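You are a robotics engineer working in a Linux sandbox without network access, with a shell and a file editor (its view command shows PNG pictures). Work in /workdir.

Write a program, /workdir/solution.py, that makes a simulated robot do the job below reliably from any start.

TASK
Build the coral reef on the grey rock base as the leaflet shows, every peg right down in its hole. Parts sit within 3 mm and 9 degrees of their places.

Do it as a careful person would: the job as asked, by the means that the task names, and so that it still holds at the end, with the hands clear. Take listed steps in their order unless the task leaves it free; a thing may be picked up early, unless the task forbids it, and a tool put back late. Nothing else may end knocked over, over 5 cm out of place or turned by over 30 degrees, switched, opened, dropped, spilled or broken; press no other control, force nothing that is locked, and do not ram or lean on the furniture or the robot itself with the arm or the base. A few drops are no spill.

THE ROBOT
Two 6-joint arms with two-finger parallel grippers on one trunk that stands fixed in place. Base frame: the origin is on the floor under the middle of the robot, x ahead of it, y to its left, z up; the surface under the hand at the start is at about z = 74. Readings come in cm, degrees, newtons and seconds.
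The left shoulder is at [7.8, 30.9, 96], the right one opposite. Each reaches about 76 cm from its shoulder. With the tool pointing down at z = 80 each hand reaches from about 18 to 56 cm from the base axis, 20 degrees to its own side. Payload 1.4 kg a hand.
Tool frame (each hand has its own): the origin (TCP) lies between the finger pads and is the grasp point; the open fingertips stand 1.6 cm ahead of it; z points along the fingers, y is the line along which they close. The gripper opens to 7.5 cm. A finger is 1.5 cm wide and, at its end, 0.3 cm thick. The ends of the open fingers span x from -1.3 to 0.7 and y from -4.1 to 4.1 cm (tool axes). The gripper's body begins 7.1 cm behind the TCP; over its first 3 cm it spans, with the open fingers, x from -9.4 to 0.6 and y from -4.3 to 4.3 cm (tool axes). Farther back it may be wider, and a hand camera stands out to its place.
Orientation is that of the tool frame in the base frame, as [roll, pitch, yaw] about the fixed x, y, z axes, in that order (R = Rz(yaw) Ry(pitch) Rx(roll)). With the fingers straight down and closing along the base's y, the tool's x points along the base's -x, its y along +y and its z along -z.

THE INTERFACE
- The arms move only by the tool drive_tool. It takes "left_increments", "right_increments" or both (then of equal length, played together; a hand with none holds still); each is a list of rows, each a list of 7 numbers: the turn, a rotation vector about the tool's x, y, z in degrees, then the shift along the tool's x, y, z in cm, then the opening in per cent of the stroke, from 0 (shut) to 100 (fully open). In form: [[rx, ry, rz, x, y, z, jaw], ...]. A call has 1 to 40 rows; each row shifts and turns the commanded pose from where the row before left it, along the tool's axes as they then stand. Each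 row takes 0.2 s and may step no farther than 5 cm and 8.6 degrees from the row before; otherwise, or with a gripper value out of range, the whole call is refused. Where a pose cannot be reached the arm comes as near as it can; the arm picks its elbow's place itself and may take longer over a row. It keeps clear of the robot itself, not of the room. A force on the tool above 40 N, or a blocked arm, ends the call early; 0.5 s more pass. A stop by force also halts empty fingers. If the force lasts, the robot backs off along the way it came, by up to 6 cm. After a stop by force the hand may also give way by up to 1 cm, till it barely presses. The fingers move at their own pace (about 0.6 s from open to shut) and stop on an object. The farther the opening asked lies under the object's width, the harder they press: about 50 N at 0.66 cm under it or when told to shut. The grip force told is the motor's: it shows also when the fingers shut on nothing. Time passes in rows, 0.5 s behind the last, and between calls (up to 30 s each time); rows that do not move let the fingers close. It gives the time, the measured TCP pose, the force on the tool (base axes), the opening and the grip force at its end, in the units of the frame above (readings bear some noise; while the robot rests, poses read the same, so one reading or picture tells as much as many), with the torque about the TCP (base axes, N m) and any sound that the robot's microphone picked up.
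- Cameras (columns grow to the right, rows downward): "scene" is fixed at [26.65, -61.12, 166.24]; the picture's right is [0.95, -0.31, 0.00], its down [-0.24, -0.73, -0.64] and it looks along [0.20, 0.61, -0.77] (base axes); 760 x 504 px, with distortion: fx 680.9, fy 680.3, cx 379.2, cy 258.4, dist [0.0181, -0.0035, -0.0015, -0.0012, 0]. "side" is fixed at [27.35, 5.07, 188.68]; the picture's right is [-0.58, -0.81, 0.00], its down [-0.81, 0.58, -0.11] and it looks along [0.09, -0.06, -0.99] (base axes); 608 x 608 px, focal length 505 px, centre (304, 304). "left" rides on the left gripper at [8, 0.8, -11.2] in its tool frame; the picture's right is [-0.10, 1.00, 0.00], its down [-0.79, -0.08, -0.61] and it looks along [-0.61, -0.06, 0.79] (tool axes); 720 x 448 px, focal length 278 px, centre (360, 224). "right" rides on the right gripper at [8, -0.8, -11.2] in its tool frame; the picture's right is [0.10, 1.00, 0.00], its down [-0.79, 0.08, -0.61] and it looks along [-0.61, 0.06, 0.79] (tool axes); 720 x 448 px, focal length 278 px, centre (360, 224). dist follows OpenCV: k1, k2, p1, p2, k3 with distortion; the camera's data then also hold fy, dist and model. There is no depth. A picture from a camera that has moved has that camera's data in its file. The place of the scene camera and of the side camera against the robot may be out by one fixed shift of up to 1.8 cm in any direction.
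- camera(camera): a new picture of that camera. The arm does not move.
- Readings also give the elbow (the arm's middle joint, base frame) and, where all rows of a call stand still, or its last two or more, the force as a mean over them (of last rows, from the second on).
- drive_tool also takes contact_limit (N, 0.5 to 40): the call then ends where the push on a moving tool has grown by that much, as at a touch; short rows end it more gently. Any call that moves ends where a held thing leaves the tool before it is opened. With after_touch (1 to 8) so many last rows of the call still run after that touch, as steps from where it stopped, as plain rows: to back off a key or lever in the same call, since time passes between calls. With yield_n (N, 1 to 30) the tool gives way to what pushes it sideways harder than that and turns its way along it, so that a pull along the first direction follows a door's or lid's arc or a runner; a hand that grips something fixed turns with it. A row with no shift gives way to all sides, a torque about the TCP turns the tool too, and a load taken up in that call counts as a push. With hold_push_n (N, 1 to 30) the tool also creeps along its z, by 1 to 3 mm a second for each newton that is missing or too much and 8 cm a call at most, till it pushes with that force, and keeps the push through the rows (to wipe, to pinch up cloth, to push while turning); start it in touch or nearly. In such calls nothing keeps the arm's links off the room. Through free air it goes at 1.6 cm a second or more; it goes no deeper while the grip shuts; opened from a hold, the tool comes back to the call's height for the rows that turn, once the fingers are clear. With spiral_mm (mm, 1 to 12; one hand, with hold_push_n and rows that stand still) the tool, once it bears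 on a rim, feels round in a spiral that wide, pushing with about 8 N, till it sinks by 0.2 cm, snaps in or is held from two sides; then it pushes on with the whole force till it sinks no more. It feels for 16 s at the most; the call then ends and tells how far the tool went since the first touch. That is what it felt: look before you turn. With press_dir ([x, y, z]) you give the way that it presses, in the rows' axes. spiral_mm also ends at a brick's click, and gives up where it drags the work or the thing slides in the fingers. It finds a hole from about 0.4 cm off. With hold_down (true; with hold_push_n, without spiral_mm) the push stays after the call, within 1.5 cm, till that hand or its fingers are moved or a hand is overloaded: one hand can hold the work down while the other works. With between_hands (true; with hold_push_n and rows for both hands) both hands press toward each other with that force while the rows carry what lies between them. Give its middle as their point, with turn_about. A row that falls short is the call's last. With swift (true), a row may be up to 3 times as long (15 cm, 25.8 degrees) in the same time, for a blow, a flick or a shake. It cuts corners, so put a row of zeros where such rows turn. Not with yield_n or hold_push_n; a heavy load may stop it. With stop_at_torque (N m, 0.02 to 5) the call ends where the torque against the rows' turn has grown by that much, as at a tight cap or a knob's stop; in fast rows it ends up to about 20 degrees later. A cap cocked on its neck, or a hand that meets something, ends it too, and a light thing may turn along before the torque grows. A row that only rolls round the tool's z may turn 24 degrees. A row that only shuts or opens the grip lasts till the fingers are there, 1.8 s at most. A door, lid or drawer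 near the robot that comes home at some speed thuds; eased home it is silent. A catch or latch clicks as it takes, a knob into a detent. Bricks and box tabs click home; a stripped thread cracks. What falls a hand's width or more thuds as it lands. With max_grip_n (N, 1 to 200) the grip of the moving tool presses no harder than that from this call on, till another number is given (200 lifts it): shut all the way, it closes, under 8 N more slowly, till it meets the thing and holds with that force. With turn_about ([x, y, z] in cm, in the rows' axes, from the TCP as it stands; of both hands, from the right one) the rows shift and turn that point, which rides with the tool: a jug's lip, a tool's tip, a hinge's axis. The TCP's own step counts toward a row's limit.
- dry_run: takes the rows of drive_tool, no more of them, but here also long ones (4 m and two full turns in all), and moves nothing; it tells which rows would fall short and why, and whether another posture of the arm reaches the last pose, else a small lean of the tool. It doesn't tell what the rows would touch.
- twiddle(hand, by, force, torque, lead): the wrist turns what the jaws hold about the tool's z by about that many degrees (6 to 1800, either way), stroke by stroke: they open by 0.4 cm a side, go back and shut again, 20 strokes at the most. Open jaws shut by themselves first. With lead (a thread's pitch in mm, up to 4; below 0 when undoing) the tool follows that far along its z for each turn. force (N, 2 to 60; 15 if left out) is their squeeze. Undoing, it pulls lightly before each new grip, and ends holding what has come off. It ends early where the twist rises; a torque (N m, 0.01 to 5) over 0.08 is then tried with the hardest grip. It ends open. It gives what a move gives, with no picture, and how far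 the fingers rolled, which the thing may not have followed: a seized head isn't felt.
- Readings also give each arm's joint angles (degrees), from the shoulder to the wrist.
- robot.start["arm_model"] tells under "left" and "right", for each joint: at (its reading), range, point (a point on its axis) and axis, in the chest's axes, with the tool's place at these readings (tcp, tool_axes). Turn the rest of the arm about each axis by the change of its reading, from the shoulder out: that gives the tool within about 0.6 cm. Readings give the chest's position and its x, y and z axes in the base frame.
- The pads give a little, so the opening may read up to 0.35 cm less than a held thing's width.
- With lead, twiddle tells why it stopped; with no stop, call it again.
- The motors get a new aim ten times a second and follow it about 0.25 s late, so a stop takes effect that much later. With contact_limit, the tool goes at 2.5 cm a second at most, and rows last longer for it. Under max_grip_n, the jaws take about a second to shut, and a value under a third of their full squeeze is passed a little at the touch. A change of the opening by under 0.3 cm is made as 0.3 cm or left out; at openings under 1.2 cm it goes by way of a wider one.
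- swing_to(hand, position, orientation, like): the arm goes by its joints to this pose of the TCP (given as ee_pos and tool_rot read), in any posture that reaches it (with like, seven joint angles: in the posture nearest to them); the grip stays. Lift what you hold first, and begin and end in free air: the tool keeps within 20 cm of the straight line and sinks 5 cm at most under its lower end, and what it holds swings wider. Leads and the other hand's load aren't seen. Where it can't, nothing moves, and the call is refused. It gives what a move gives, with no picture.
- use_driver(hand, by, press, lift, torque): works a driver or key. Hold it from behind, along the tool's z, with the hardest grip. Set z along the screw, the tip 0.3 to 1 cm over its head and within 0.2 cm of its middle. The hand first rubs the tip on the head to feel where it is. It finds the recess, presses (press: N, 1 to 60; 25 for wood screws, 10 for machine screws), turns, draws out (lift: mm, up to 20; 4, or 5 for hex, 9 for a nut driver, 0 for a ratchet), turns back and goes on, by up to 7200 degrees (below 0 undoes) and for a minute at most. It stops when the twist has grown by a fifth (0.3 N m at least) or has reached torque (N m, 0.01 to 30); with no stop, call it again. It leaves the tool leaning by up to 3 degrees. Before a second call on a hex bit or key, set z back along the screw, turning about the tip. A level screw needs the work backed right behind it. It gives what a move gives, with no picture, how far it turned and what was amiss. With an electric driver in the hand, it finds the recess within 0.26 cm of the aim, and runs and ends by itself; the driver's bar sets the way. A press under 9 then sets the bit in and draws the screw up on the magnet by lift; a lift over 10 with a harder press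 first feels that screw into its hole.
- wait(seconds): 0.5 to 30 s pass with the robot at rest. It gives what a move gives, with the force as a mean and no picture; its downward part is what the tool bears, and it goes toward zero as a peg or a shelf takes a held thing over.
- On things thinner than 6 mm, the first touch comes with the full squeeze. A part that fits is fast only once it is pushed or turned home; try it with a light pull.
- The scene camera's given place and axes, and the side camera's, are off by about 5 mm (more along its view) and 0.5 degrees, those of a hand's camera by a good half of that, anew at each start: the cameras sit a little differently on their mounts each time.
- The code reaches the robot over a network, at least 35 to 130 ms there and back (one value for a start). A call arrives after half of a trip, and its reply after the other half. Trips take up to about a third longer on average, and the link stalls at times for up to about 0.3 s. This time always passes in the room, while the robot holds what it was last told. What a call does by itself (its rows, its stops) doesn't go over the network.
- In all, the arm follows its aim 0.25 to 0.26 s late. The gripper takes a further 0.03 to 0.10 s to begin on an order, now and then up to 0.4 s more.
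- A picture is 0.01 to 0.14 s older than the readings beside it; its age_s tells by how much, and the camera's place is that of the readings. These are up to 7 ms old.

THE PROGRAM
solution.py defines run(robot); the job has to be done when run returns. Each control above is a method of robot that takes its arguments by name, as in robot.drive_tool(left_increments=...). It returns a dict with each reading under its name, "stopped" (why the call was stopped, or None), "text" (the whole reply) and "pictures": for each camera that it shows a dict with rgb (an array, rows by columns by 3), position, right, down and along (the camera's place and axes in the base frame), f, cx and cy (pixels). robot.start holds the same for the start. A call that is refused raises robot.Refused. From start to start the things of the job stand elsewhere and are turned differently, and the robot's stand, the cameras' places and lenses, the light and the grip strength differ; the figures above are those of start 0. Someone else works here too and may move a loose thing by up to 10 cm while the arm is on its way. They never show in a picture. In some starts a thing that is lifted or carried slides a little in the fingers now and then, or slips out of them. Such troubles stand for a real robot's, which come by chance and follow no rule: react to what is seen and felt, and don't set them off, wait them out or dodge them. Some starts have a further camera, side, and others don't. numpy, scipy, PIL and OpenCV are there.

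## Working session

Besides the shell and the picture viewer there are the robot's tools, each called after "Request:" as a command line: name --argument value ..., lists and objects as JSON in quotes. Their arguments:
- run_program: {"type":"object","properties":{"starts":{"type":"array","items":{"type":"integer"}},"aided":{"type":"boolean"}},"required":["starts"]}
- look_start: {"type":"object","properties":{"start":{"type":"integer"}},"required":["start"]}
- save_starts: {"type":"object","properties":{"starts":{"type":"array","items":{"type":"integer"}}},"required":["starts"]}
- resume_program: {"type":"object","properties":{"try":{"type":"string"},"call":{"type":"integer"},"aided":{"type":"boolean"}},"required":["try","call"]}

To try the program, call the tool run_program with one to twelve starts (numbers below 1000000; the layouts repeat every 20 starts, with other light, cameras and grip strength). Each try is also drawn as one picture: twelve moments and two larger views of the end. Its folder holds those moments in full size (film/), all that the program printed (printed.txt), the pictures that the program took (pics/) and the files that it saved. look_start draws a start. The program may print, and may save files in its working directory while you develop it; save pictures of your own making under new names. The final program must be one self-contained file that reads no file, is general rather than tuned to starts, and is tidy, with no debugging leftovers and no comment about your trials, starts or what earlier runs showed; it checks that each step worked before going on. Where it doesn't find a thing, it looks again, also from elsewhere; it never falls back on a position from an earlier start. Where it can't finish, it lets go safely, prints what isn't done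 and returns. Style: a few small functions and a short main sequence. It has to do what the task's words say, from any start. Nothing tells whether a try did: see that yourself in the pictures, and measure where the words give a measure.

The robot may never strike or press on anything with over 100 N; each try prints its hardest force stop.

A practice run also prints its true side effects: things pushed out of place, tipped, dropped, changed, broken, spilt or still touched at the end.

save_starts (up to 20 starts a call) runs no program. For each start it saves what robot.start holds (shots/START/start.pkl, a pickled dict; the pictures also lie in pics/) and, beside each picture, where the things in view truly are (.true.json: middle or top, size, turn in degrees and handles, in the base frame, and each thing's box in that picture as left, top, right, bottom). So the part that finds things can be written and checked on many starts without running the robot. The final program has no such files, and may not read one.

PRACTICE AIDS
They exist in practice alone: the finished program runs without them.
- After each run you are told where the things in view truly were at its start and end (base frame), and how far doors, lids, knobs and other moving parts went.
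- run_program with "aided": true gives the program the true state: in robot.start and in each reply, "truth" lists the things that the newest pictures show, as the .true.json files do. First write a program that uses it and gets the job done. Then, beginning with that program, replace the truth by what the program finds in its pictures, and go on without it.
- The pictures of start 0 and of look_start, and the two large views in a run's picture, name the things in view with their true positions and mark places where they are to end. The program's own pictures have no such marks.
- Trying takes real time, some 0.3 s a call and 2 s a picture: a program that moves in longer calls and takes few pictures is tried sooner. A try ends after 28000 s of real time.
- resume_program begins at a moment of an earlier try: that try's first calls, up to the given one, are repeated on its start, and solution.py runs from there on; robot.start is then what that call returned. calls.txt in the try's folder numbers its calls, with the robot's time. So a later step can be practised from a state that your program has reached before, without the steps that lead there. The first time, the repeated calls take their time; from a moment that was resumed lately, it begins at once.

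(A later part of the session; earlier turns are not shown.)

```bash
cd /workdir && cat src/a_geom.py src/b_vision.py src/c_kit.py
```

```text
from itertools import product

import cv2
import numpy as np
from scipy.optimize import least_squares
from scipy.spatial import cKDTree
from scipy.spatial.distance import cdist
from scipy.spatial.transform import Rotation

UP = np.array([0.0, 0.0, 1.0])


# ---------------------------------------------------------------- poses (cm, 4 x 4 matrices)

def turn(vector):
    return Rotation.from_rotvec(vector).as_matrix()


def turn_vector(matrix):
    return Rotation.from_matrix(matrix[:3, :3]).as_rotvec()


def pose(place=(0, 0, 0), axes=np.eye(3)):
    matrix = np.eye(4)
    matrix[:3, :3], matrix[:3, 3] = axes, place
    return matrix


def flat(x, y, z=0.0, yaw=0.0):
    return pose((x, y, z), turn(np.radians(yaw) * UP))


def inverse(matrix):
    return pose(-matrix[:3, :3].T @ matrix[:3, 3], matrix[:3, :3].T)


def carry(matrix, points):
    return np.asarray(points, float) @ matrix[:3, :3].T + matrix[:3, 3]


def nudged(matrix, step):
    """The pose turned about its own origin by step[:3] and shifted by step[3:], in the outer axes."""
    return pose(matrix[:3, 3] + step[3:], turn(step[:3]) @ matrix[:3, :3])


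def step_to(start, end):
    return np.r_[turn_vector(end[:3, :3] @ start[:3, :3].T), end[:3, 3] - start[:3, 3]]


def raised(matrix, height):
    return pose((0, 0, height)) @ matrix


def tool_axes(heading, tilt, side=0.0):
    """Fingers down, tilted towards a heading, then rolled about the tool's x."""
    heading, tilt, side = np.radians([heading, tilt, side])
    return turn([0, 0, heading]) @ turn([0, np.pi - tilt, 0]) @ turn([side, 0, 0])


def spread(degrees, cm):
    """Covariance of a step (turn, shift) with these standard deviations."""
    return np.diag(np.r_[np.radians(degrees) * np.ones(3), np.multiply(cm, np.ones(3))] ** 2)


def unit(vectors):
    return vectors / np.maximum(np.linalg.norm(vectors, axis=-1, keepdims=True), 1e-9)


# ---------------------------------------------------------------- fitting outlines to pictures
# An outline is an array with one row a point: place (3), outward direction (3), direction along
# the edge (3) and the mix of log red, green and blue that rises outward across the edge (3).
# A mix of zeros stands for any change of colour.

def contrast(change, mix):
    any_change = 0.6 * np.sqrt(np.einsum("...c,...c", change, change)) * ~mix.any(-1)
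    return np.einsum("...c,...c", change, mix.astype(np.float32)) + any_change


class View:
    """A picture with its camera."""

    def __init__(self, picture):
        self.rgb = picture["rgb"]
        self.log = np.log(self.rgb.astype(np.float32) + 20)
        axes = np.array([picture["right"], picture["down"], picture["along"]]).T
        self.pose = pose(picture["position"], Rotation.from_matrix(axes).as_matrix())
        self.focal = np.array([picture["f"], picture.get("fy", picture["f"])])
        self.centre = np.array([picture["cx"], picture["cy"]]) - 0.5
        self.k1 = picture.get("dist", [0])[0]
        self.clear = np.ones(self.rgb.shape[:2], np.uint8)
        self.slopes, self.located, self.other_arm = {}, False, None

    def pixels(self, points):
        local = carry(inverse(self.pose), points)
        ray = local[..., :2] / np.maximum(local[..., 2:], 0.5)
        return ray * (1 + self.k1 * (ray ** 2).sum(-1, keepdims=True)) * self.focal + self.centre

    def on_level(self, pixels, height):
        ray = (np.asarray(pixels, float) - self.centre) / self.focal
        ray = ray / (1 + self.k1 * (ray ** 2).sum(-1, keepdims=True))
        ray = np.c_[ray, np.ones(len(ray))] @ self.pose[:3, :3].T
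        return self.pose[:3, 3] + ray * (height - self.pose[2, 3]) / np.minimum(ray[:, 2:], -0.01)

    def shows(self, points):
        at = np.rint(self.pixels(points)).astype(int)
        size = np.array(self.clear.shape[::-1])
        inside = ((at > 3) & (at < size - 4)).all(1) & (carry(inverse(self.pose), points)[:, 2] > 2)
        at = np.clip(at, 0, size - 1)
        return inside & (self.clear[at[:, 1], at[:, 0]] > 0)

    def slope(self, blur):
        if blur not in self.slopes:
            soft = cv2.GaussianBlur(self.log, (0, 0), blur)
            self.slopes[blur] = [g * np.float32(2.5 * blur) for g in np.gradient(soft, axis=(1, 0))]
        return self.slopes[blur]

    def trace(self, edges, about):
        """Pixels of an outline, their normals, and how they move when the outline is nudged about a point."""
        points = edges[:, :3]
        at = self.pixels(points)
        rate = np.stack([(self.pixels(points + 0.01 * axis) - at) / 0.01 for axis in np.eye(3)], -1)
        normal = unit(np.einsum("nij,nj->ni", rate, edges[:, 6:9]))[:, ::-1] * [1, -1]
        normal *= np.sign(np.einsum("ni,nij,nj->n", normal, rate, edges[:, 3:6]))[:, None]
        return at, normal, np.concatenate([np.cross((points - about)[:, None], rate), rate], -1)

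    def find_edges(self, at, normal, mix, reach):
        """How far along each normal the edge lies, and how strong it is."""
        steps = np.arange(-reach - 1, reach + 1.1, 0.5)
        line = at[:, None] + normal[:, None] * steps[:, None]
        across = (normal[:, ::-1] * [1, -1])[:, None]
        level = sum(sample(self.log, line + k * across) for k in (-1, 0, 1)) / 3
        rise, steps = contrast(level[:, 2:] - level[:, :-2], mix[:, None]), steps[1:-1]
        best = (rise * np.exp(-0.5 * (steps / (reach + 0.5)) ** 2))[:, 1:-1].argmax(1) + 1
        before, peak, after = (rise[np.arange(len(at)), best + k] for k in (-1, 0, 1))
        finer = np.clip(0.5 * (before - after) / np.minimum(before - 2 * peak + after, -1e-9), -1, 1)
        return steps[best] + 0.5 * finer, peak * (peak >= before) * (peak >= after)


def Sight(camera):
    """What a hand camera at this pose would show."""
    right, down, along, position = camera[:3].T
    view = View(dict(rgb=np.zeros((448, 720, 1)), position=position, right=right, down=down, along=along,
                     f=278, cx=360, cy=224))
    view.clear[215:, 150:570] = 0
    return view


def sample(image, pixels):
    return cv2.remap(image, pixels.astype(np.float32), None, cv2.INTER_LINEAR, borderMode=cv2.BORDER_REPLICATE)


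def moved(matrix, edges):
    axes = matrix[:3, :3].T
    return np.c_[carry(matrix, edges[:, :3]), edges[:, 3:6] @ axes, edges[:, 6:9] @ axes, edges[:, 9:]]


def outline(points, outward, along, mix):
    points = np.asarray(points, float)
    return np.hstack([points] + [np.broadcast_to(part, points.shape) for part in (outward, along, mix)])


def line(start, end, outward, mix, count):
    start, end = np.array(start, float), np.array(end, float)
    share = (np.arange(count)[:, None] + 1) / (count + 1)
    return outline(start + share * (end - start), outward, unit(end - start), mix)


def rough_step(sights, about, cover):
    """The nudge, out of many drawn from its covariance, that lays the outlines best on edges."""
    traces = []
    for view, edges in sights:
        edges = edges[::1 + len(edges) // 160]
        traces.append((view, edges[:, 9:], *view.trace(edges, about)))
    scatter = max(np.median(np.einsum("nij,jk,nik->n", rate, cover, rate)) for *_, rate in traces) ** 0.5
    root, rng = np.linalg.cholesky(cover), np.random.default_rng(0)
    draws = 1.3 * rng.normal(size=(int(np.clip(150 * scatter ** 2, 1500, 16000)), 6))
    for blur in (3.0, 2.0, 1.4, 1.0):
        score = -0.6 * (draws ** 2).sum(1)
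        for view, mix, at, normal, rate in traces:
            where = at + (draws @ root.T @ rate.reshape(-1, 6).T).reshape(len(draws), -1, 2)
            change = sum(sample(slope, where) * normal[:, [k]].astype(np.float32)
                         for k, slope in enumerate(view.slope(blur)))
            score += np.tanh(np.maximum(contrast(change, mix), -0.05) / 0.4).sum(1)
        best = draws[np.argsort(-score)[:40]]
        draws = np.vstack([best, np.repeat(best, 30, 0) + rng.normal(size=(1200, 6)) * min(0.5, 0.7 * blur / scatter)])
    return root @ best[0]


def fit(views, edges_in, guess, cover):
    """Fits a thing's pose to pictures; edges_in(view, pose) gives the outline that a view should show.

    Returns the pose, its covariance, the number of outline points found and their share of all.
    """
    found, left, hits, total = guess, cover, 0, 0
    for reach in (None, 3, 2, 2, 1.5):
        sights = [(view, edges) for view in views if len(edges := edges_in(view, found))]
        if not sights:
            return guess, cover, 0, 0.0
        if reach is None:
            found = nudged(found, rough_step(sights, found[:3, 3], cover))
            continue
        rows, gaps, strong = [], [], []
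        for view, edges in sights:
            at, normal, rate = view.trace(edges, found[:3, 3])
            gap, strength = view.find_edges(at, normal, edges[:, 9:], reach)
            rows.append(np.einsum("ni,nij->nj", normal, rate))
            gaps.append(gap)
            strong.append(np.clip((strength - 0.03) / 0.15, 0, 1))
        rows, gaps, strong = np.vstack(rows), np.concatenate(gaps), np.concatenate(strong)
        step, prior = np.zeros(6), np.linalg.inv(cover)
        for _ in range(4):
            miss = gaps - rows @ step
            weight = strong / (1 + (miss / (0.4 * reach)) ** 2) ** 2 / 0.8 ** 2
            left = np.linalg.inv(prior + rows.T * weight @ rows)
            step = left @ (rows.T * weight @ gaps + prior @ step_to(found, guess))
        found = nudged(found, step)
        hits, total = int(((abs(miss) < 0.9) & (strong > 0)).sum()), len(gaps)
    return found, left, hits, hits / total


# ---------------------------------------------------------------- the kit
# Board and base have their origin under the base's middle, with x towards the leaflet and z from the floor.
# A part has its origin where its peg begins.

BOARD_TOP, RACK_TOP, BASE_TOP = 75.2, 76.6, 78.0
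PILLAR, LEDGE, PEG, COLLAR, CHAMFER = 4.2, 2.2, 1.2, 1.3, 0.1
HOLES = {"round": [0.73] * 16, "square": [0.63] * 4, "triangle": [0.52] * 3, "hexagon": [0.70] * 6,
         "slot": [0.425, 0.95] * 2}
LEDGE_HOLES = [("hexagon", 6.0), ("slot", 0.0), ("hexagon", -6.0)]
DARK, RACK_WOOD, ANY_CHANGE = np.full(3, 1 / 3), np.array([-2.5, 1.0, 1.5]), np.zeros(3)

# kind: peg, height, half depth, half width, height of the fingertips' grip, headings of the hand that suit it
ANY, EDGEWISE = range(-90, 91, 15), (-105, -90, -75, 75, 90, 105)
KINDS = {
    "cup coral": ("triangle", 3.2, 1.4, 1.4, 1.1, ANY),
    "rock pillar": ("square", PILLAR, 1.8, 1.8, 1.5, ANY),
    "tube sponge": ("round", 6.0, 1.7, 1.8, 1.1, (-30, 32)),
    "rock ledge": ("round", LEDGE, 2.2, 8.4, 0.7, (-90, 90)),
    "sea fan": ("slot", 6.2, 0.6, 2.6, 1.2, EDGEWISE),
    "staghorn coral": ("hexagon", 6.2, 1.2, 1.9, 1.2, EDGEWISE),
    "sea urchin": ("hexagon", 3.4, 1.9, 1.9, 1.15, ANY),
    "brain coral": ("square", 3.9, 1.9, 1.9, 1.15, ANY),
    "plate coral": ("slot", 4.0, 1.8, 1.9, 1.15, ANY),
    "sea anemone": ("triangle", 3.7, 1.8, 1.8, 1.15, ANY),
}
# In the leaflet's order: kind, seat in the racks (x, y, turn), place on the base (x, y, height over it)
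LEAFLET = [
    ("cup coral", (3.7, 27.5, 30), (3.2, 0, 0)),
    ("rock pillar", (3.7, 20.5, 15), (3.2, 5.5, 0)),
    ("rock pillar", (3.7, -20.5, -30), (3.2, -5.5, 0)),
    ("tube sponge", (3.7, 34.5, -15), (2.4, 11.8, 0)),
    ("tube sponge", (3.7, -34.5, 0), (2.4, -11.8, 0)),
    ("rock ledge", (14.2, 0, 0), (3.2, 0, PILLAR)),
    ("sea fan", (-4.8, -27.5, 10), (3.2, 0, PILLAR + LEDGE)),
    ("staghorn coral", (-4.8, 27.5, 25), (3.2, 6.0, PILLAR + LEDGE)),
    ("staghorn coral", (3.7, -27.5, 15), (3.2, -6.0, PILLAR + LEDGE)),
    ("sea urchin", (-4.8, 34.5, -20), (-4.5, 3.1, 0)),
    ("brain coral", (-4.8, 20.5, 0), (-3.8, 9.3, 0)),
    ("sea anemone", (-4.8, -20.5, -25), (-4.5, -3.1, 0)),
    ("plate coral", (-4.8, -34.5, 20), (-3.8, -9.3, 0)),
]


def polygon(shape, inset=0.0):
    """Corners of a hole's or peg's section, counter-clockwise."""
    sides = np.array(HOLES[shape]) - inset
    angle = np.pi + 2 * np.pi * np.arange(len(sides)) / len(sides)
    normals = np.c_[np.cos(angle), np.sin(angle)]
    return np.array([np.linalg.solve(normals[[i - 1, i]], sides[[i - 1, i]]) for i in range(len(sides))])


def rim(shape, height, mix, inset=0.0):
    corners = np.c_[polygon(shape, inset), np.full(len(HOLES[shape]), height)]
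    return np.vstack([line(a, b, unit(np.cross(b - a, UP)), mix, max(1, 20 // len(corners)))
                      for a, b in zip(corners, np.roll(corners, -1, 0))])


def hole_edges(shape, place, eye):
    """The dark opening ends at the chamfer's lower edge, or at its upper edge where that hides it."""
    edges = moved(place, rim(shape, -CHAMFER, DARK))
    up, outward = place[:3, 2], edges[:, 3:6]
    hidden = ((eye - edges[:, :3]) * (up - outward)).sum(1) < 0
    edges[hidden, :3] += CHAMFER * (outward[hidden] + up)
    return edges


def prism_edges(corners, low, high, eye, spacing=0.14):
    """The lower edges of an upright prism that face the eye, and the two upright edges that bound it."""
    corners = np.c_[corners, np.full(len(corners), low)]
    sides = np.roll(corners, -1, 0) - corners
    facing = (np.cross(sides, UP) * (eye - corners)).sum(1) > 0
    edges = [line(start, start + side, -UP, ANY_CHANGE, int(np.linalg.norm(side) / spacing))
             for start, side in zip(corners[facing], sides[facing])]
    edges += [line(start, start + (high - low) * UP, unit(start * (1, 1, 0)), ANY_CHANGE, int((high - low) / spacing))
              for start in corners[facing != np.roll(facing, 1)]]
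    return np.vstack([np.zeros((0, 12)), *edges])


def rack_edges(place, length, eye):
    edges = []
    for outward, half, other, count in (((1, 0, 0), 2.1, length / 2, 16), ((0, 1, 0), length / 2, 2.1, 4)):
        for normal in (np.array(outward), -np.array(outward)):
            facing = (carry(inverse(place), eye) - half * normal) @ normal > 0
            middle, span = half * normal + UP * (BOARD_TOP if facing else RACK_TOP), other * np.cross(UP, normal)
            edges.append(line(middle - span, middle + span, normal, RACK_WOOD, count))
    return moved(place, np.vstack(edges))


def unhidden(edges, view, balls):
    """Those points of an outline that the view shows and that no ball (x, y, z, radius) covers."""
    edges = edges[view.shows(edges[:, :3])]
    if not len(balls) or not len(edges):
        return edges
    sight, to_ball = edges[:, :3] - view.pose[:3, 3], balls[:, :3] - view.pose[:3, 3]
    along = np.clip(sight @ to_ball.T / (sight ** 2).sum(1)[:, None], 0, 1)
    return edges[(np.linalg.norm(along[..., None] * sight[:, None] - to_ball, axis=2) > balls[:, 3]).all(1)]


class Part:
    def __init__(self, kind, seat, goal):
        self.kind = kind
        self.peg, self.height, self.depth, self.width, self.grip_height, self.headings = KINDS[kind]
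        self.seat, self.goal = flat(*seat[:2], RACK_TOP, seat[2]), flat(*goal[:2], BASE_TOP + goal[2])
        self.state, self.long = "rack", kind == "rock ledge"
        self.pegs = [flat(0, 5.5), flat(0, -5.5)] if self.long else [np.eye(4)]
        self.sockets = {"rock ledge": [(shape, flat(0, y, LEDGE)) for shape, y in LEDGE_HOLES],
                        "rock pillar": [("round", flat(0, 0, PILLAR))]}.get(kind, [])
        if self.long:
            self.shape = np.array([(x, y, 0.95, 1.15) for x in (-1.1, 0, 1.1) for y in np.linspace(-7.2, 7.2, 13)])
        elif kind == "rock pillar":
            self.shape = np.array([(0, 0, z, 1.75) for z in (0.8, 1.6, 2.3)] + [
                (x, y, 3.4, 0.7) for x, y in polygon("hexagon", -0.15)])
        else:
            spare, radius = self.width - self.depth, self.depth
            self.shape = np.array([(0, 0, 0.3, COLLAR)] + [
                (0, y * min(1, z / 4), z, radius) for z in np.arange(self.height - 0.7 * radius, 1.2, -0.6 * radius)
                for y in np.linspace(-spare, spare, 1 + 2 * int(spare / radius + 0.6))[:None if spare > 0.5 else 1]])

    def balls(self, place):
        return np.c_[carry(place, self.shape[:, :3]), self.shape[:, 3]]

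    def edges(self, place, eye):
        """The outlines of the part's collar or of its holes, and of its pegs while it is out of the kit."""
        local = carry(inverse(place), eye)
        edges = [hole_edges(shape, socket, local) for shape, socket in self.sockets if unit(local - socket[:3, 3])[2] > 0.12]
        if not self.sockets:
            edges.append(prism_edges(polygon("round", -0.55), 0.12, 0.8, local))
        radius, spare = (self.depth, self.width - self.depth) if self.sockets else (COLLAR, 0)
        for peg in self.pegs if self.state == "held" else []:
            stem = moved(peg, prism_edges(polygon(self.peg, 0.03), 0.09 - PEG, 0, carry(inverse(peg), local)))
            passing = stem[:, :3] - stem[:, [2]] * (local - stem[:, :3]) / np.maximum(local[2] - stem[:, [2]], 0.1)
            edges.append(stem[np.hypot(passing[:, 0], np.maximum(abs(passing[:, 1]) - spare, 0)) > radius + 0.1])
        return moved(place, np.vstack([np.zeros((0, 12)), *edges]))

    def grasp(self, heading, tilt, side):
        """The tool's pose on the part, and how wide the fingers open for it."""
        axes = tool_axes(heading, tilt, side)
        width = 2 * np.hypot(max(self.depth, COLLAR) * axes[0, 1], min(self.width, 2.6) * axes[1, 1])
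        return pose(self.grip_height * UP - axes[:, 2], axes), width + 1.8


class Kit:
    """Where the board, the base and the parts are."""

    def __init__(self, board):
        self.board, self.base = board, board.copy()
        self.parts = [Part(*row) for row in LEAFLET]

    def place_of(self, part, state=None):
        return self.board @ part.seat if (state or part.state) == "rack" else self.base @ part.goal

    def standing(self):
        return [(part, self.place_of(part)) for part in self.parts if part.state != "held"]

    def balls(self, without=None):
        return np.vstack([part.balls(place) for part, place in self.standing() if part is not without])

    def floor(self, points):
        on_base = (abs(carry(inverse(self.base), points)[:, :2]) < (8.3, 15.3)).all(1)
        return np.where(on_base, BASE_TOP, RACK_TOP)

    def open_holes(self):
        """Shape and place of every hole that has no peg in it."""
        holes = [(part.peg, self.base @ part.goal) for part in self.parts if part.goal[2, 3] == BASE_TOP]
        holes += [(part.peg, self.board @ part.seat @ peg) for part in self.parts for peg in part.pegs]
        holes += [(shape, place @ socket) for part, place in self.standing() for shape, socket in part.sockets]
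        pegs = np.array([(place @ peg)[:3, 3] for part, place in self.standing() for peg in part.pegs])
        return [hole for hole in holes if np.linalg.norm(pegs - hole[1][:3, 3], axis=1).min() > 1]

    def edges(self, view, balls):
        """The outlines of the racks and the open holes that a view shows between the balls."""
        eye = view.pose[:3, 3]
        edges = [rack_edges(self.board @ flat(x, y), 17.9, eye) for x in (3.7, -4.8) for y in (27.5, -27.5)]
        edges += [hole_edges(shape, place, eye) for shape, place in self.open_holes()
                  if unit(eye - place[:3, 3])[2] > 0.17]
        return unhidden(np.vstack(edges), view, balls)

    def follow_base(self, view, balls):
        """Keeps up with the base, which is loose and may slide when a peg is pushed in."""
        top, edges = raised(self.base, BASE_TOP), self.edges(view, balls)
        edges = moved(inverse(top), edges[self.floor(edges[:, :3]) == BASE_TOP])
        sliding = spread((0.001, 0.001, 0.2), (0.07, 0.07, 0.001))
        found, _, hits, share = fit([view], lambda _, at: moved(at, edges), top, sliding)
        if hits > 25 and share > 0.6:
            self.base = raised(found, -BASE_TOP)


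def dark_spots(view):
    """The darkest hole-sized spots that a picture shows, laid on the level of the base's top."""
    grid = np.mgrid[25:80:0.2, -45:55:0.2, BASE_TOP:BASE_TOP + 1][..., 0].transpose(1, 2, 0)
    level, window = sample(view.log.mean(2), view.pixels(grid)), np.ones((11, 11))
    depth = cv2.GaussianBlur(cv2.morphologyEx(level, cv2.MORPH_BLACKHAT, window), (0, 0), 2)
    depth *= view.shows(grid.reshape(-1, 3)).reshape(depth.shape)
    peaks = (depth == cv2.dilate(depth, window)) & (depth > 0.25)
    return grid[peaks][np.argsort(-depth[peaks])[:36]]


def find_base(view):
    """The base's pose by the pattern of its holes, with the holes seen and their pixels; None if it doesn't show."""
    holes = np.array([(x, y, BASE_TOP) for _, _, (x, y, height) in LEAFLET if not height])
    spots = dark_spots(view)
    seen, known = spots[:, :2] @ (1, 1j), holes[:, :2] @ (1, 1j)
    one, two = np.nonzero(np.triu(abs(known[:, None] - known) > 10))
    factor = (seen[:, None, None] - seen[:, None]) / (known[one] - known[two])
    first, second, pair = np.nonzero(abs(np.log(abs(factor) + 1e-9)) < 0.25)
    if not len(pair):
        return None
    laid = seen[first, None] + factor[first, second, pair, None] * (known - known[one[pair], None])
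    laid, tree = np.stack([laid.real, laid.imag], -1), cKDTree(spots[:, :2])
    laid = laid[np.minimum(tree.query(laid)[0], 1.5).sum(1).argmin()]
    for reach in (1.5, 1.0, 0.3):
        miss, nearest = tree.query(laid)
        hit = miss < reach
        if hit.sum() < 7 or (slant := cv2.findHomography(holes[hit, :2], spots[nearest[hit], :2])[0]) is None:
            return None
        laid = cv2.perspectiveTransform(holes[None, :, :2], slant)[0]
    factor, middle = np.polyfit(known[hit], seen[nearest[hit]], 1)
    return flat(middle.real, middle.imag, 0, np.angle(factor, deg=True)), holes[hit], view.pixels(spots[nearest[hit]])
```

```bash
cd /workdir && cat src/d_arm.py src/e_plan.py
```

```text
# ---------------------------------------------------------------- the arms

JOINTS = [0, 1, 3, 4, 5, 6]
FINGER = np.array([(1.05, 5.32, -4.47), (1.01, 4.23, -1.76), (1.01, 3.74, 0.91),
                   (1.18, 3.57, 1.06), (-0.34, 3.53, 0.65), (-3.74, 3.69, -3.42)])
# What the readings miss: joint offsets, play, sag under the hand's weight, a shift of the whole arm
ERROR_SIZES = np.r_[np.radians([1.0, 1.2, 1.2, 2.2, 1.8, 2.0]), np.radians([0.12, 0.06, 0.06, 0.2, 0.3, 0.3]),
                    np.radians([0, 0.02, 0.03, 0.06, 0.06, 0.05]), 1.5, 1.5, 0.4]


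def finger_edges(width=7.5):
    outward = [(0, 1, 0), (0, 1, 0), (1, 0, 1), (0, -1, 0), (0, -1, 0)]
    corners = FINGER - (0, 3.75 - width / 2, 0)
    edges = np.vstack([line(a, b, way, (0.6, 0.4, 0), count)
                       for a, b, way, count in zip(corners, corners[1:], outward, (8, 8, 0, 4, 10))])
    return np.vstack([edges, moved(np.diag([1.0, -1, 1, 1]), edges)])


class Setback(Exception):
    """A step did not come off."""


class Chain:
    """An arm's joints as the robot describes them."""

    def __init__(self, start, hand):
        model, chest = start["arm_model"][hand], np.array(start["chest position"])
        self.rest, self.limits = (np.radians(model[key])[JOINTS] for key in ("at", "range"))
        self.points, self.axes = np.array(model["point"])[JOINTS] + chest, unit(np.array(model["axis"])[JOINTS])
        self.tool = pose(model["tcp"] + chest, Rotation.from_matrix(np.transpose(model["tool_axes"])).as_matrix())

    def forward(self, angles):
        """The tool's pose, and a point on and the direction of each joint's axis."""
        link, points, axes = np.eye(4), [], []
        for point, axis, spin in zip(self.points, self.axes, turn(self.axes * (angles - self.rest)[:, None])):
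            points.append(carry(link, point))
            axes.append(link[:3, :3] @ axis)
            link = link @ pose(point - spin @ point, spin)
        return link @ self.tool, np.array(points), np.array(axes)

    def solve(self, target, angles):
        """Joint angles for a pose, and how far they fall short of it."""
        weights = np.r_[10, 10, 10, 1, 1, 1]
        for _ in range(40):
            tool, points, axes = self.forward(angles)
            gap = weights * step_to(tool, target)
            if np.linalg.norm(gap) < 0.002:
                break
            rate = np.c_[10 * axes, np.cross(axes, tool[:3, 3] - points)].T
            step = rate.T @ np.linalg.solve(rate @ rate.T + 0.1 * np.eye(6), gap)
            angles = np.clip(angles + step * min(1, 0.25 / abs(step).max()), *self.limits.T)
        return angles, np.linalg.norm(gap)

    def error(self, angles, errors):
        """What takes the tool from where it is read to where it is."""
        tool, points, axes = self.forward(angles)
        lever = (axes * np.cross(carry(tool, (-4.4, 0, -10)) - points, -UP)).sum(1)
        bent = self.forward(angles + errors[:6] + errors[6:12] + errors[12:18] * lever)[0]
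        return pose(errors[18:]) @ bent @ inverse(tool)

    def unbend(self, target, angles, errors):
        return inverse(self.error(angles, errors)) @ target


class Arm:
    """One arm with its camera. Poses are true ones: the pictures teach it what its readings miss."""

    def __init__(self, robot, hand):
        self.robot, self.hand, self.side = robot, hand, 1 if hand == "left" else -1
        self.chain = Chain(robot.start, hand)
        self.errors, self.doubt = np.zeros(21), np.diag(ERROR_SIZES ** 2)
        self.note(robot.start)
        self.jaw, self.seen_at = 100.0, self.angles()
        self.park = pose((33, 42 * self.side, 98), tool_axes(0, 10))
        self.other = self.part = self.held = None
        view = View(robot.start["pictures"][hand])
        self.mount = self.told_mount = inverse(self.reading) @ view.pose
        self.find_fingers(view)

    def note(self, reply):
        self.reply = reply
        axes = Rotation.from_euler("xyz", self.value("tool_rot"), degrees=True).as_matrix()
        self.reading = pose(self.value("ee_pos"), axes)

    def value(self, name):
        return self.reply[f"{self.hand}_{name}"]

    def angles(self):
        return np.radians(self.value("joint angles"))[JOINTS]

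    def empty(self):
        return self.value("grip_width") < 0.25

    def tool(self, errors=None):
        return self.chain.error(self.angles(), self.errors if errors is None else errors) @ self.reading

    def find_fingers(self, view):
        """The open fingers in a picture tell how the camera sits on the hand."""
        view.pose = self.mount
        found, _, _, share = fit([view], lambda _, at: moved(at, finger_edges()), np.eye(4), spread(0.3, 0.25))
        if share > 0.6:
            self.mount = inverse(found) @ self.mount

    def come_to_rest(self):
        for _ in range(8):
            before = self.reading
            self.note(self.robot.wait(seconds=0.5))
            if np.linalg.norm(step_to(before, self.reading)[3:]) < 0.04:
                return

    def picture(self):
        self.come_to_rest()
        view = View(self.robot.camera(camera=self.hand)["pictures"][self.hand])
        self.reading, view.pose = view.pose @ inverse(self.told_mount), self.mount
        finger = FINGER - (0, 3.75 - self.value("grip_width") / 2, 0)
        finger = np.vstack([finger, (-5.5, finger[-1, 1], -7), (1, finger[0, 1] + 1, -7)])
        body = [(1, -6, -6), (1, 6, -6), (-5.5, 6, -6), (-5.5, -6, -6), (1, -6, -10), (1, 6, -10)]
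        for points in (finger, finger * (1, -1, 1), body):
            cv2.fillConvexPoly(view.clear, cv2.convexHull(view.pixels(points).astype(np.int32)), 0)
        view.clear = cv2.erode(view.clear, np.ones((9, 9), np.uint8))
        view.pose = self.tool() @ self.mount
        return view

    def locate(self, view, scenery):
        """Corrects the view's and the arm's pose by the outlines that scenery(view) gives."""
        travel = abs(self.angles() - self.seen_at)
        keep = np.r_[np.ones(6), np.exp(-travel / 0.005 - 0.2), np.ones(9)]
        drift = np.r_[np.full(6, travel.sum() * 0.002 ** 2), np.zeros(15)]
        self.errors, self.seen_at = keep * self.errors, self.angles()
        self.doubt = np.outer(keep, keep) * self.doubt + np.diag((1 - keep ** 2) * ERROR_SIZES ** 2 + drift)
        tool = self.tool()
        rate = np.array([step_to(tool, self.tool(self.errors + 1e-5 * k)) / 1e-5 for k in np.eye(21)]).T
        cover = rate @ self.doubt @ rate.T + spread(0.03, 0.015)
        view.pose = tool @ self.mount
        edges, here = scenery(view), pose(tool[:3, 3])
        edges = moved(inverse(here), edges)
        found, left, hits, share = fit([view], lambda _, at: moved(at, edges), here, cover)
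        if hits < 12 or share < 0.35:
            return
        view.pose, view.located = here @ inverse(found) @ view.pose, True
        gain = self.doubt @ rate.T @ np.linalg.inv(cover)
        for _ in range(2):
            self.errors = self.errors + gain @ (step_to(tool, view.pose @ inverse(self.mount)) - step_to(tool, self.tool()))
        self.doubt = self.doubt - gain @ (cover - left) @ gain.T

    def anchor(self, view, points, pixels):
        """Learns the errors afresh from known points and where a view shows them."""
        def misses(scaled):
            view.pose = self.tool(scaled * ERROR_SIZES) @ self.mount
            return np.r_[(view.pixels(points) - pixels).ravel() / 2, scaled]

        best = least_squares(misses, np.zeros(21))
        self.errors, self.seen_at = best.x * ERROR_SIZES, self.angles()
        self.doubt = np.linalg.inv(best.jac.T @ best.jac) * np.outer(ERROR_SIZES, ERROR_SIZES)

    def shift(self, step, pace=3.0, rest=1, **options):
        """Eases the hand on by a step (turn, shift) in base axes, at about pace cm a row."""
        spin, shift = np.reshape(step, (2, 3)) @ self.reading[:3, :3]
        count = int(max(np.linalg.norm(shift), 33 * np.linalg.norm(spin)) / pace) + 1
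        done = np.sin(np.linspace(0, np.pi / 2, count + 1)) ** 2
        rows = [[*np.degrees(spin * share), *(share * shift @ turn(spin * before)), self.jaw]
                for before, share in zip(done, np.diff(done))] + [[0, 0, 0, 0, 0, 0, self.jaw]] * rest
        for first in range(0, len(rows), 40):
            increments = {f"{self.hand}_increments": np.array(rows[first:first + 40], float).tolist()}
            self.note(self.robot.drive_tool(**increments, **options))
            if self.reply["stopped"]:
                raise Setback(self.reply["stopped"])

    def move(self, target, **options):
        angles, _ = self.chain.solve(self.chain.unbend(target, self.angles(), self.errors), self.angles())
        self.shift(step_to(self.reading, self.chain.unbend(target, angles, self.errors)), **options)

    def grip(self, width, force=200):
        """Opens or shuts the fingers, and waits till they stand still."""
        self.jaw = float(np.clip(width / 7.5 * 100, 0, 100))
        for _ in range(3):
            before = self.value("grip_width")
            self.shift(np.zeros(6), rest=2, max_grip_n=force)
            if abs(self.value("grip_width") - before) < 0.1:
                return


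# ---------------------------------------------------------------- choosing grips, viewpoints and ways

def hand_balls(width):
    """The fingers, the body and the camera on its stalk as balls in the tool frame."""
    balls = [(x, side * (width / 2 + radius), z, radius) for side in (-1, 1)
             for z, radius in ((1.3, 0.3), (0.8, 0.3), (0.2, 0.3), (-0.5, 0.35), (-1.2, 0.4), (-2, 0.5), (-3.2, 0.7),
                               (-4.5, 0.9), (-6, 0.9))
             for x in np.linspace(0.7 - radius, -0.5 - 0.75 * (1.3 - z) + radius, 5)]
    balls += [(x, y, -8.6, 1.5) for x in (-0.9, -3.2, -5.6, -7.9) for y in (-4, -2, 0, 2, 4)]
    balls += [(-4.4, 0, z, 3.5) for z in (-12, -16, -20)]
    return np.array(balls + [(x, 0, -12.5, 0.9) for x in (0, 2, 4, 6)] + [(8.6, 0, -12, 2.0)])


def placed(matrix, balls):
    return np.c_[carry(matrix, balls[:, :3]), balls[:, 3]]


def arm_balls(arm, tool=None, angles=None):
    joints = arm.chain.forward(arm.angles() if angles is None else angles)[1]
    links = np.vstack([np.linspace(a, b, 5) for a, b in zip(joints[1:4], joints[2:5])])
    hand = placed(arm.tool() if tool is None else tool, hand_balls(arm.value("grip_width")))
    return np.vstack([hand, np.c_[links, np.full(len(links), 4.5)]])


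def gap_between(balls, others):
    return (cdist(balls[:, :3], others[:, :3]) - balls[:, 3:] - others[:, 3]).min()


def clearance(kit, balls, without=None, floor_too=slice(None)):
    """The narrowest gap between some balls and the parts and the floor around."""
    over_floor = balls[:, 2] - balls[:, 3] - kit.floor(balls[:, :3])
    return min(gap_between(balls, kit.balls(without)), over_floor[floor_too].min())


def comfort(arm, poses):
    """How many degrees the joints stay clear of their stops and the elbow of being straight, and their last angles."""
    worst, angles = np.inf, np.radians([0, 30, 80, 40, 90, 0])
    for target in poses:
        angles, short = arm.chain.solve(arm.chain.unbend(target, angles, arm.errors), angles)
        room = np.degrees([*(angles - arm.chain.limits[:, 0]), *(arm.chain.limits[:, 1] - angles)])
        worst = min(worst, room.min(), room[2] - 22, np.inf if short < 0.02 else -99)
        if worst < 0:
            break
    return worst, angles


def outlook(kit, camera, foot, balls):
    """A mark from 0 to 1 for what a camera sees of the kit and of a part's foot."""
    view = Sight(camera)
    return min(len(kit.edges(view, balls)), 100) / 200 + len(unhidden(foot, view, balls)) / len(foot) / 2


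def grips(arms, kit, part):
    """Ways to take a part to its place as (mark, arm, grasp, opening): the best for each heading, the best first."""
    start, end, foot = kit.place_of(part), kit.place_of(part, "built"), rim("round", 0, DARK, -0.6)
    ways, found = [], {}
    for heading, tilt, side in product(part.headings, range(10, 51, 5), range(-18, 19, 3) if part.long else [0]):
        grasp, opening = part.grasp(heading, tilt, side)
        hand = hand_balls(opening)
        gap = min(clearance(kit, placed(at @ grasp, hand), part, hand[:, 2] < -3) for at in (start, end))
        askew = np.degrees(np.arccos(min(1, abs(grasp[0, 1])))) if part.long else 0
        mark = 2 * min(gap, 1.5) - ((tilt - 25) / 15) ** 2 - askew
        ways += [(mark - abs(heading + 30 * arm.side) / 60, arm, heading, grasp, opening) for arm in arms if gap > 0.3]
    for mark, arm, heading, grasp, opening in sorted(ways, key=lambda way: -way[0]):
        if found and mark + 7 < max(way[0] for way in found.values()):
            break
        room, _ = comfort(arm, [at @ grasp for at in (start, raised(start, part.height + 2.5), end, raised(end, 6))])
        if room > 0:
            seen = sum(outlook(kit, at @ grasp @ arm.mount, moved(at, foot), kit.balls(part)) for at in (start, end))
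            mark += 3 * min(room / 25, 1) - max(0, 10 - room) + 2 * seen
            if mark > found.get((arm, heading), [-np.inf])[0]:
                found[arm, heading] = mark, arm, grasp, opening
    return sorted(found.values(), key=lambda way: -way[0])


def viewpoint(arm, busy, kit):
    """The pose from which an arm best sees, from the side, the foot of what the busy arm holds."""
    place, busy_balls = busy.tool() @ busy.held, arm_balls(busy)
    sight = unit((place - busy.tool() @ busy.mount)[:3, 3] * (1, 1, 0))
    foot = np.vstack([moved(place @ peg, rim("round", z, DARK, -0.6)) for peg in busy.part.pegs for z in (0, -2.4)])
    balls, ways, best_mark, best = np.vstack([kit.balls(), busy_balls]), [], -np.inf, arm.park
    for bearing, far, high, aside, tilt in product(range(-105, 106, 15), (24, 27, 31), (9, 13), (-35, -20, 20, 35), (22, 36)):
        towards = turn(np.radians(bearing) * UP)[:, 0]
        tool = pose(axes=tool_axes(bearing + aside, tilt))
        tool[:3, 3] = place[:3, 3] - far * towards + high * UP - (tool @ arm.mount)[:3, 3]
        hand = placed(tool, hand_balls(7.5))
        if (gap := min(clearance(kit, hand) - 2.5, gap_between(hand, busy_balls) - 4)) > 0:
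            ways.append((min(gap, 3) / 3 + 3 * min(abs(np.cross(sight, towards)[2]), 0.9) - far / 8 - high / 10, tool))
    for mark, tool in sorted(ways, key=lambda way: -way[0]):
        if mark + 5.5 < best_mark:
            break
        room, angles = comfort(arm, [tool])
        if room > 8 and gap_between(arm_balls(arm, tool, angles), busy_balls) > 5.5:
            mark += 6 * outlook(kit, tool @ arm.mount, foot, balls)
            if mark > best_mark:
                best_mark, best = mark, tool
    return best


def travel(arm, kit, target):
    """Takes the hand and its load to a pose: as far up at both ends as clears everything on the way."""
    start, other_arm = arm.tool(), arm_balls(arm.other)
    balls = hand_balls(max(arm.value("grip_width"), arm.jaw * 0.075))
    if np.linalg.norm(step_to(start, target) * (10, 10, 10, 1, 1, 1)) < 1.5:
        return
    if arm.part:
        pegs = [(*carry(arm.held @ peg, (0, 0, -0.5)), 0.9) for peg in arm.part.pegs]
        balls = np.vstack([balls, arm.part.balls(arm.held), pegs])
    for lifts in sorted(product((0, 1, 2, 3.5, 5, 7, 9, 12, 16), repeat=2), key=sum):
        first, last = raised(start, lifts[0]), raised(target, lifts[1])
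        way = (placed(nudged(first, share * step_to(first, last)), balls) for share in np.linspace(0, 1, 24))
        if all(min(clearance(kit, there), gap_between(there, other_arm)) > 2 for there in way):
            break
    for stop in [stop for stop, lift in zip((first, last), lifts) if lift] + [target]:
        arm.move(stop)
```

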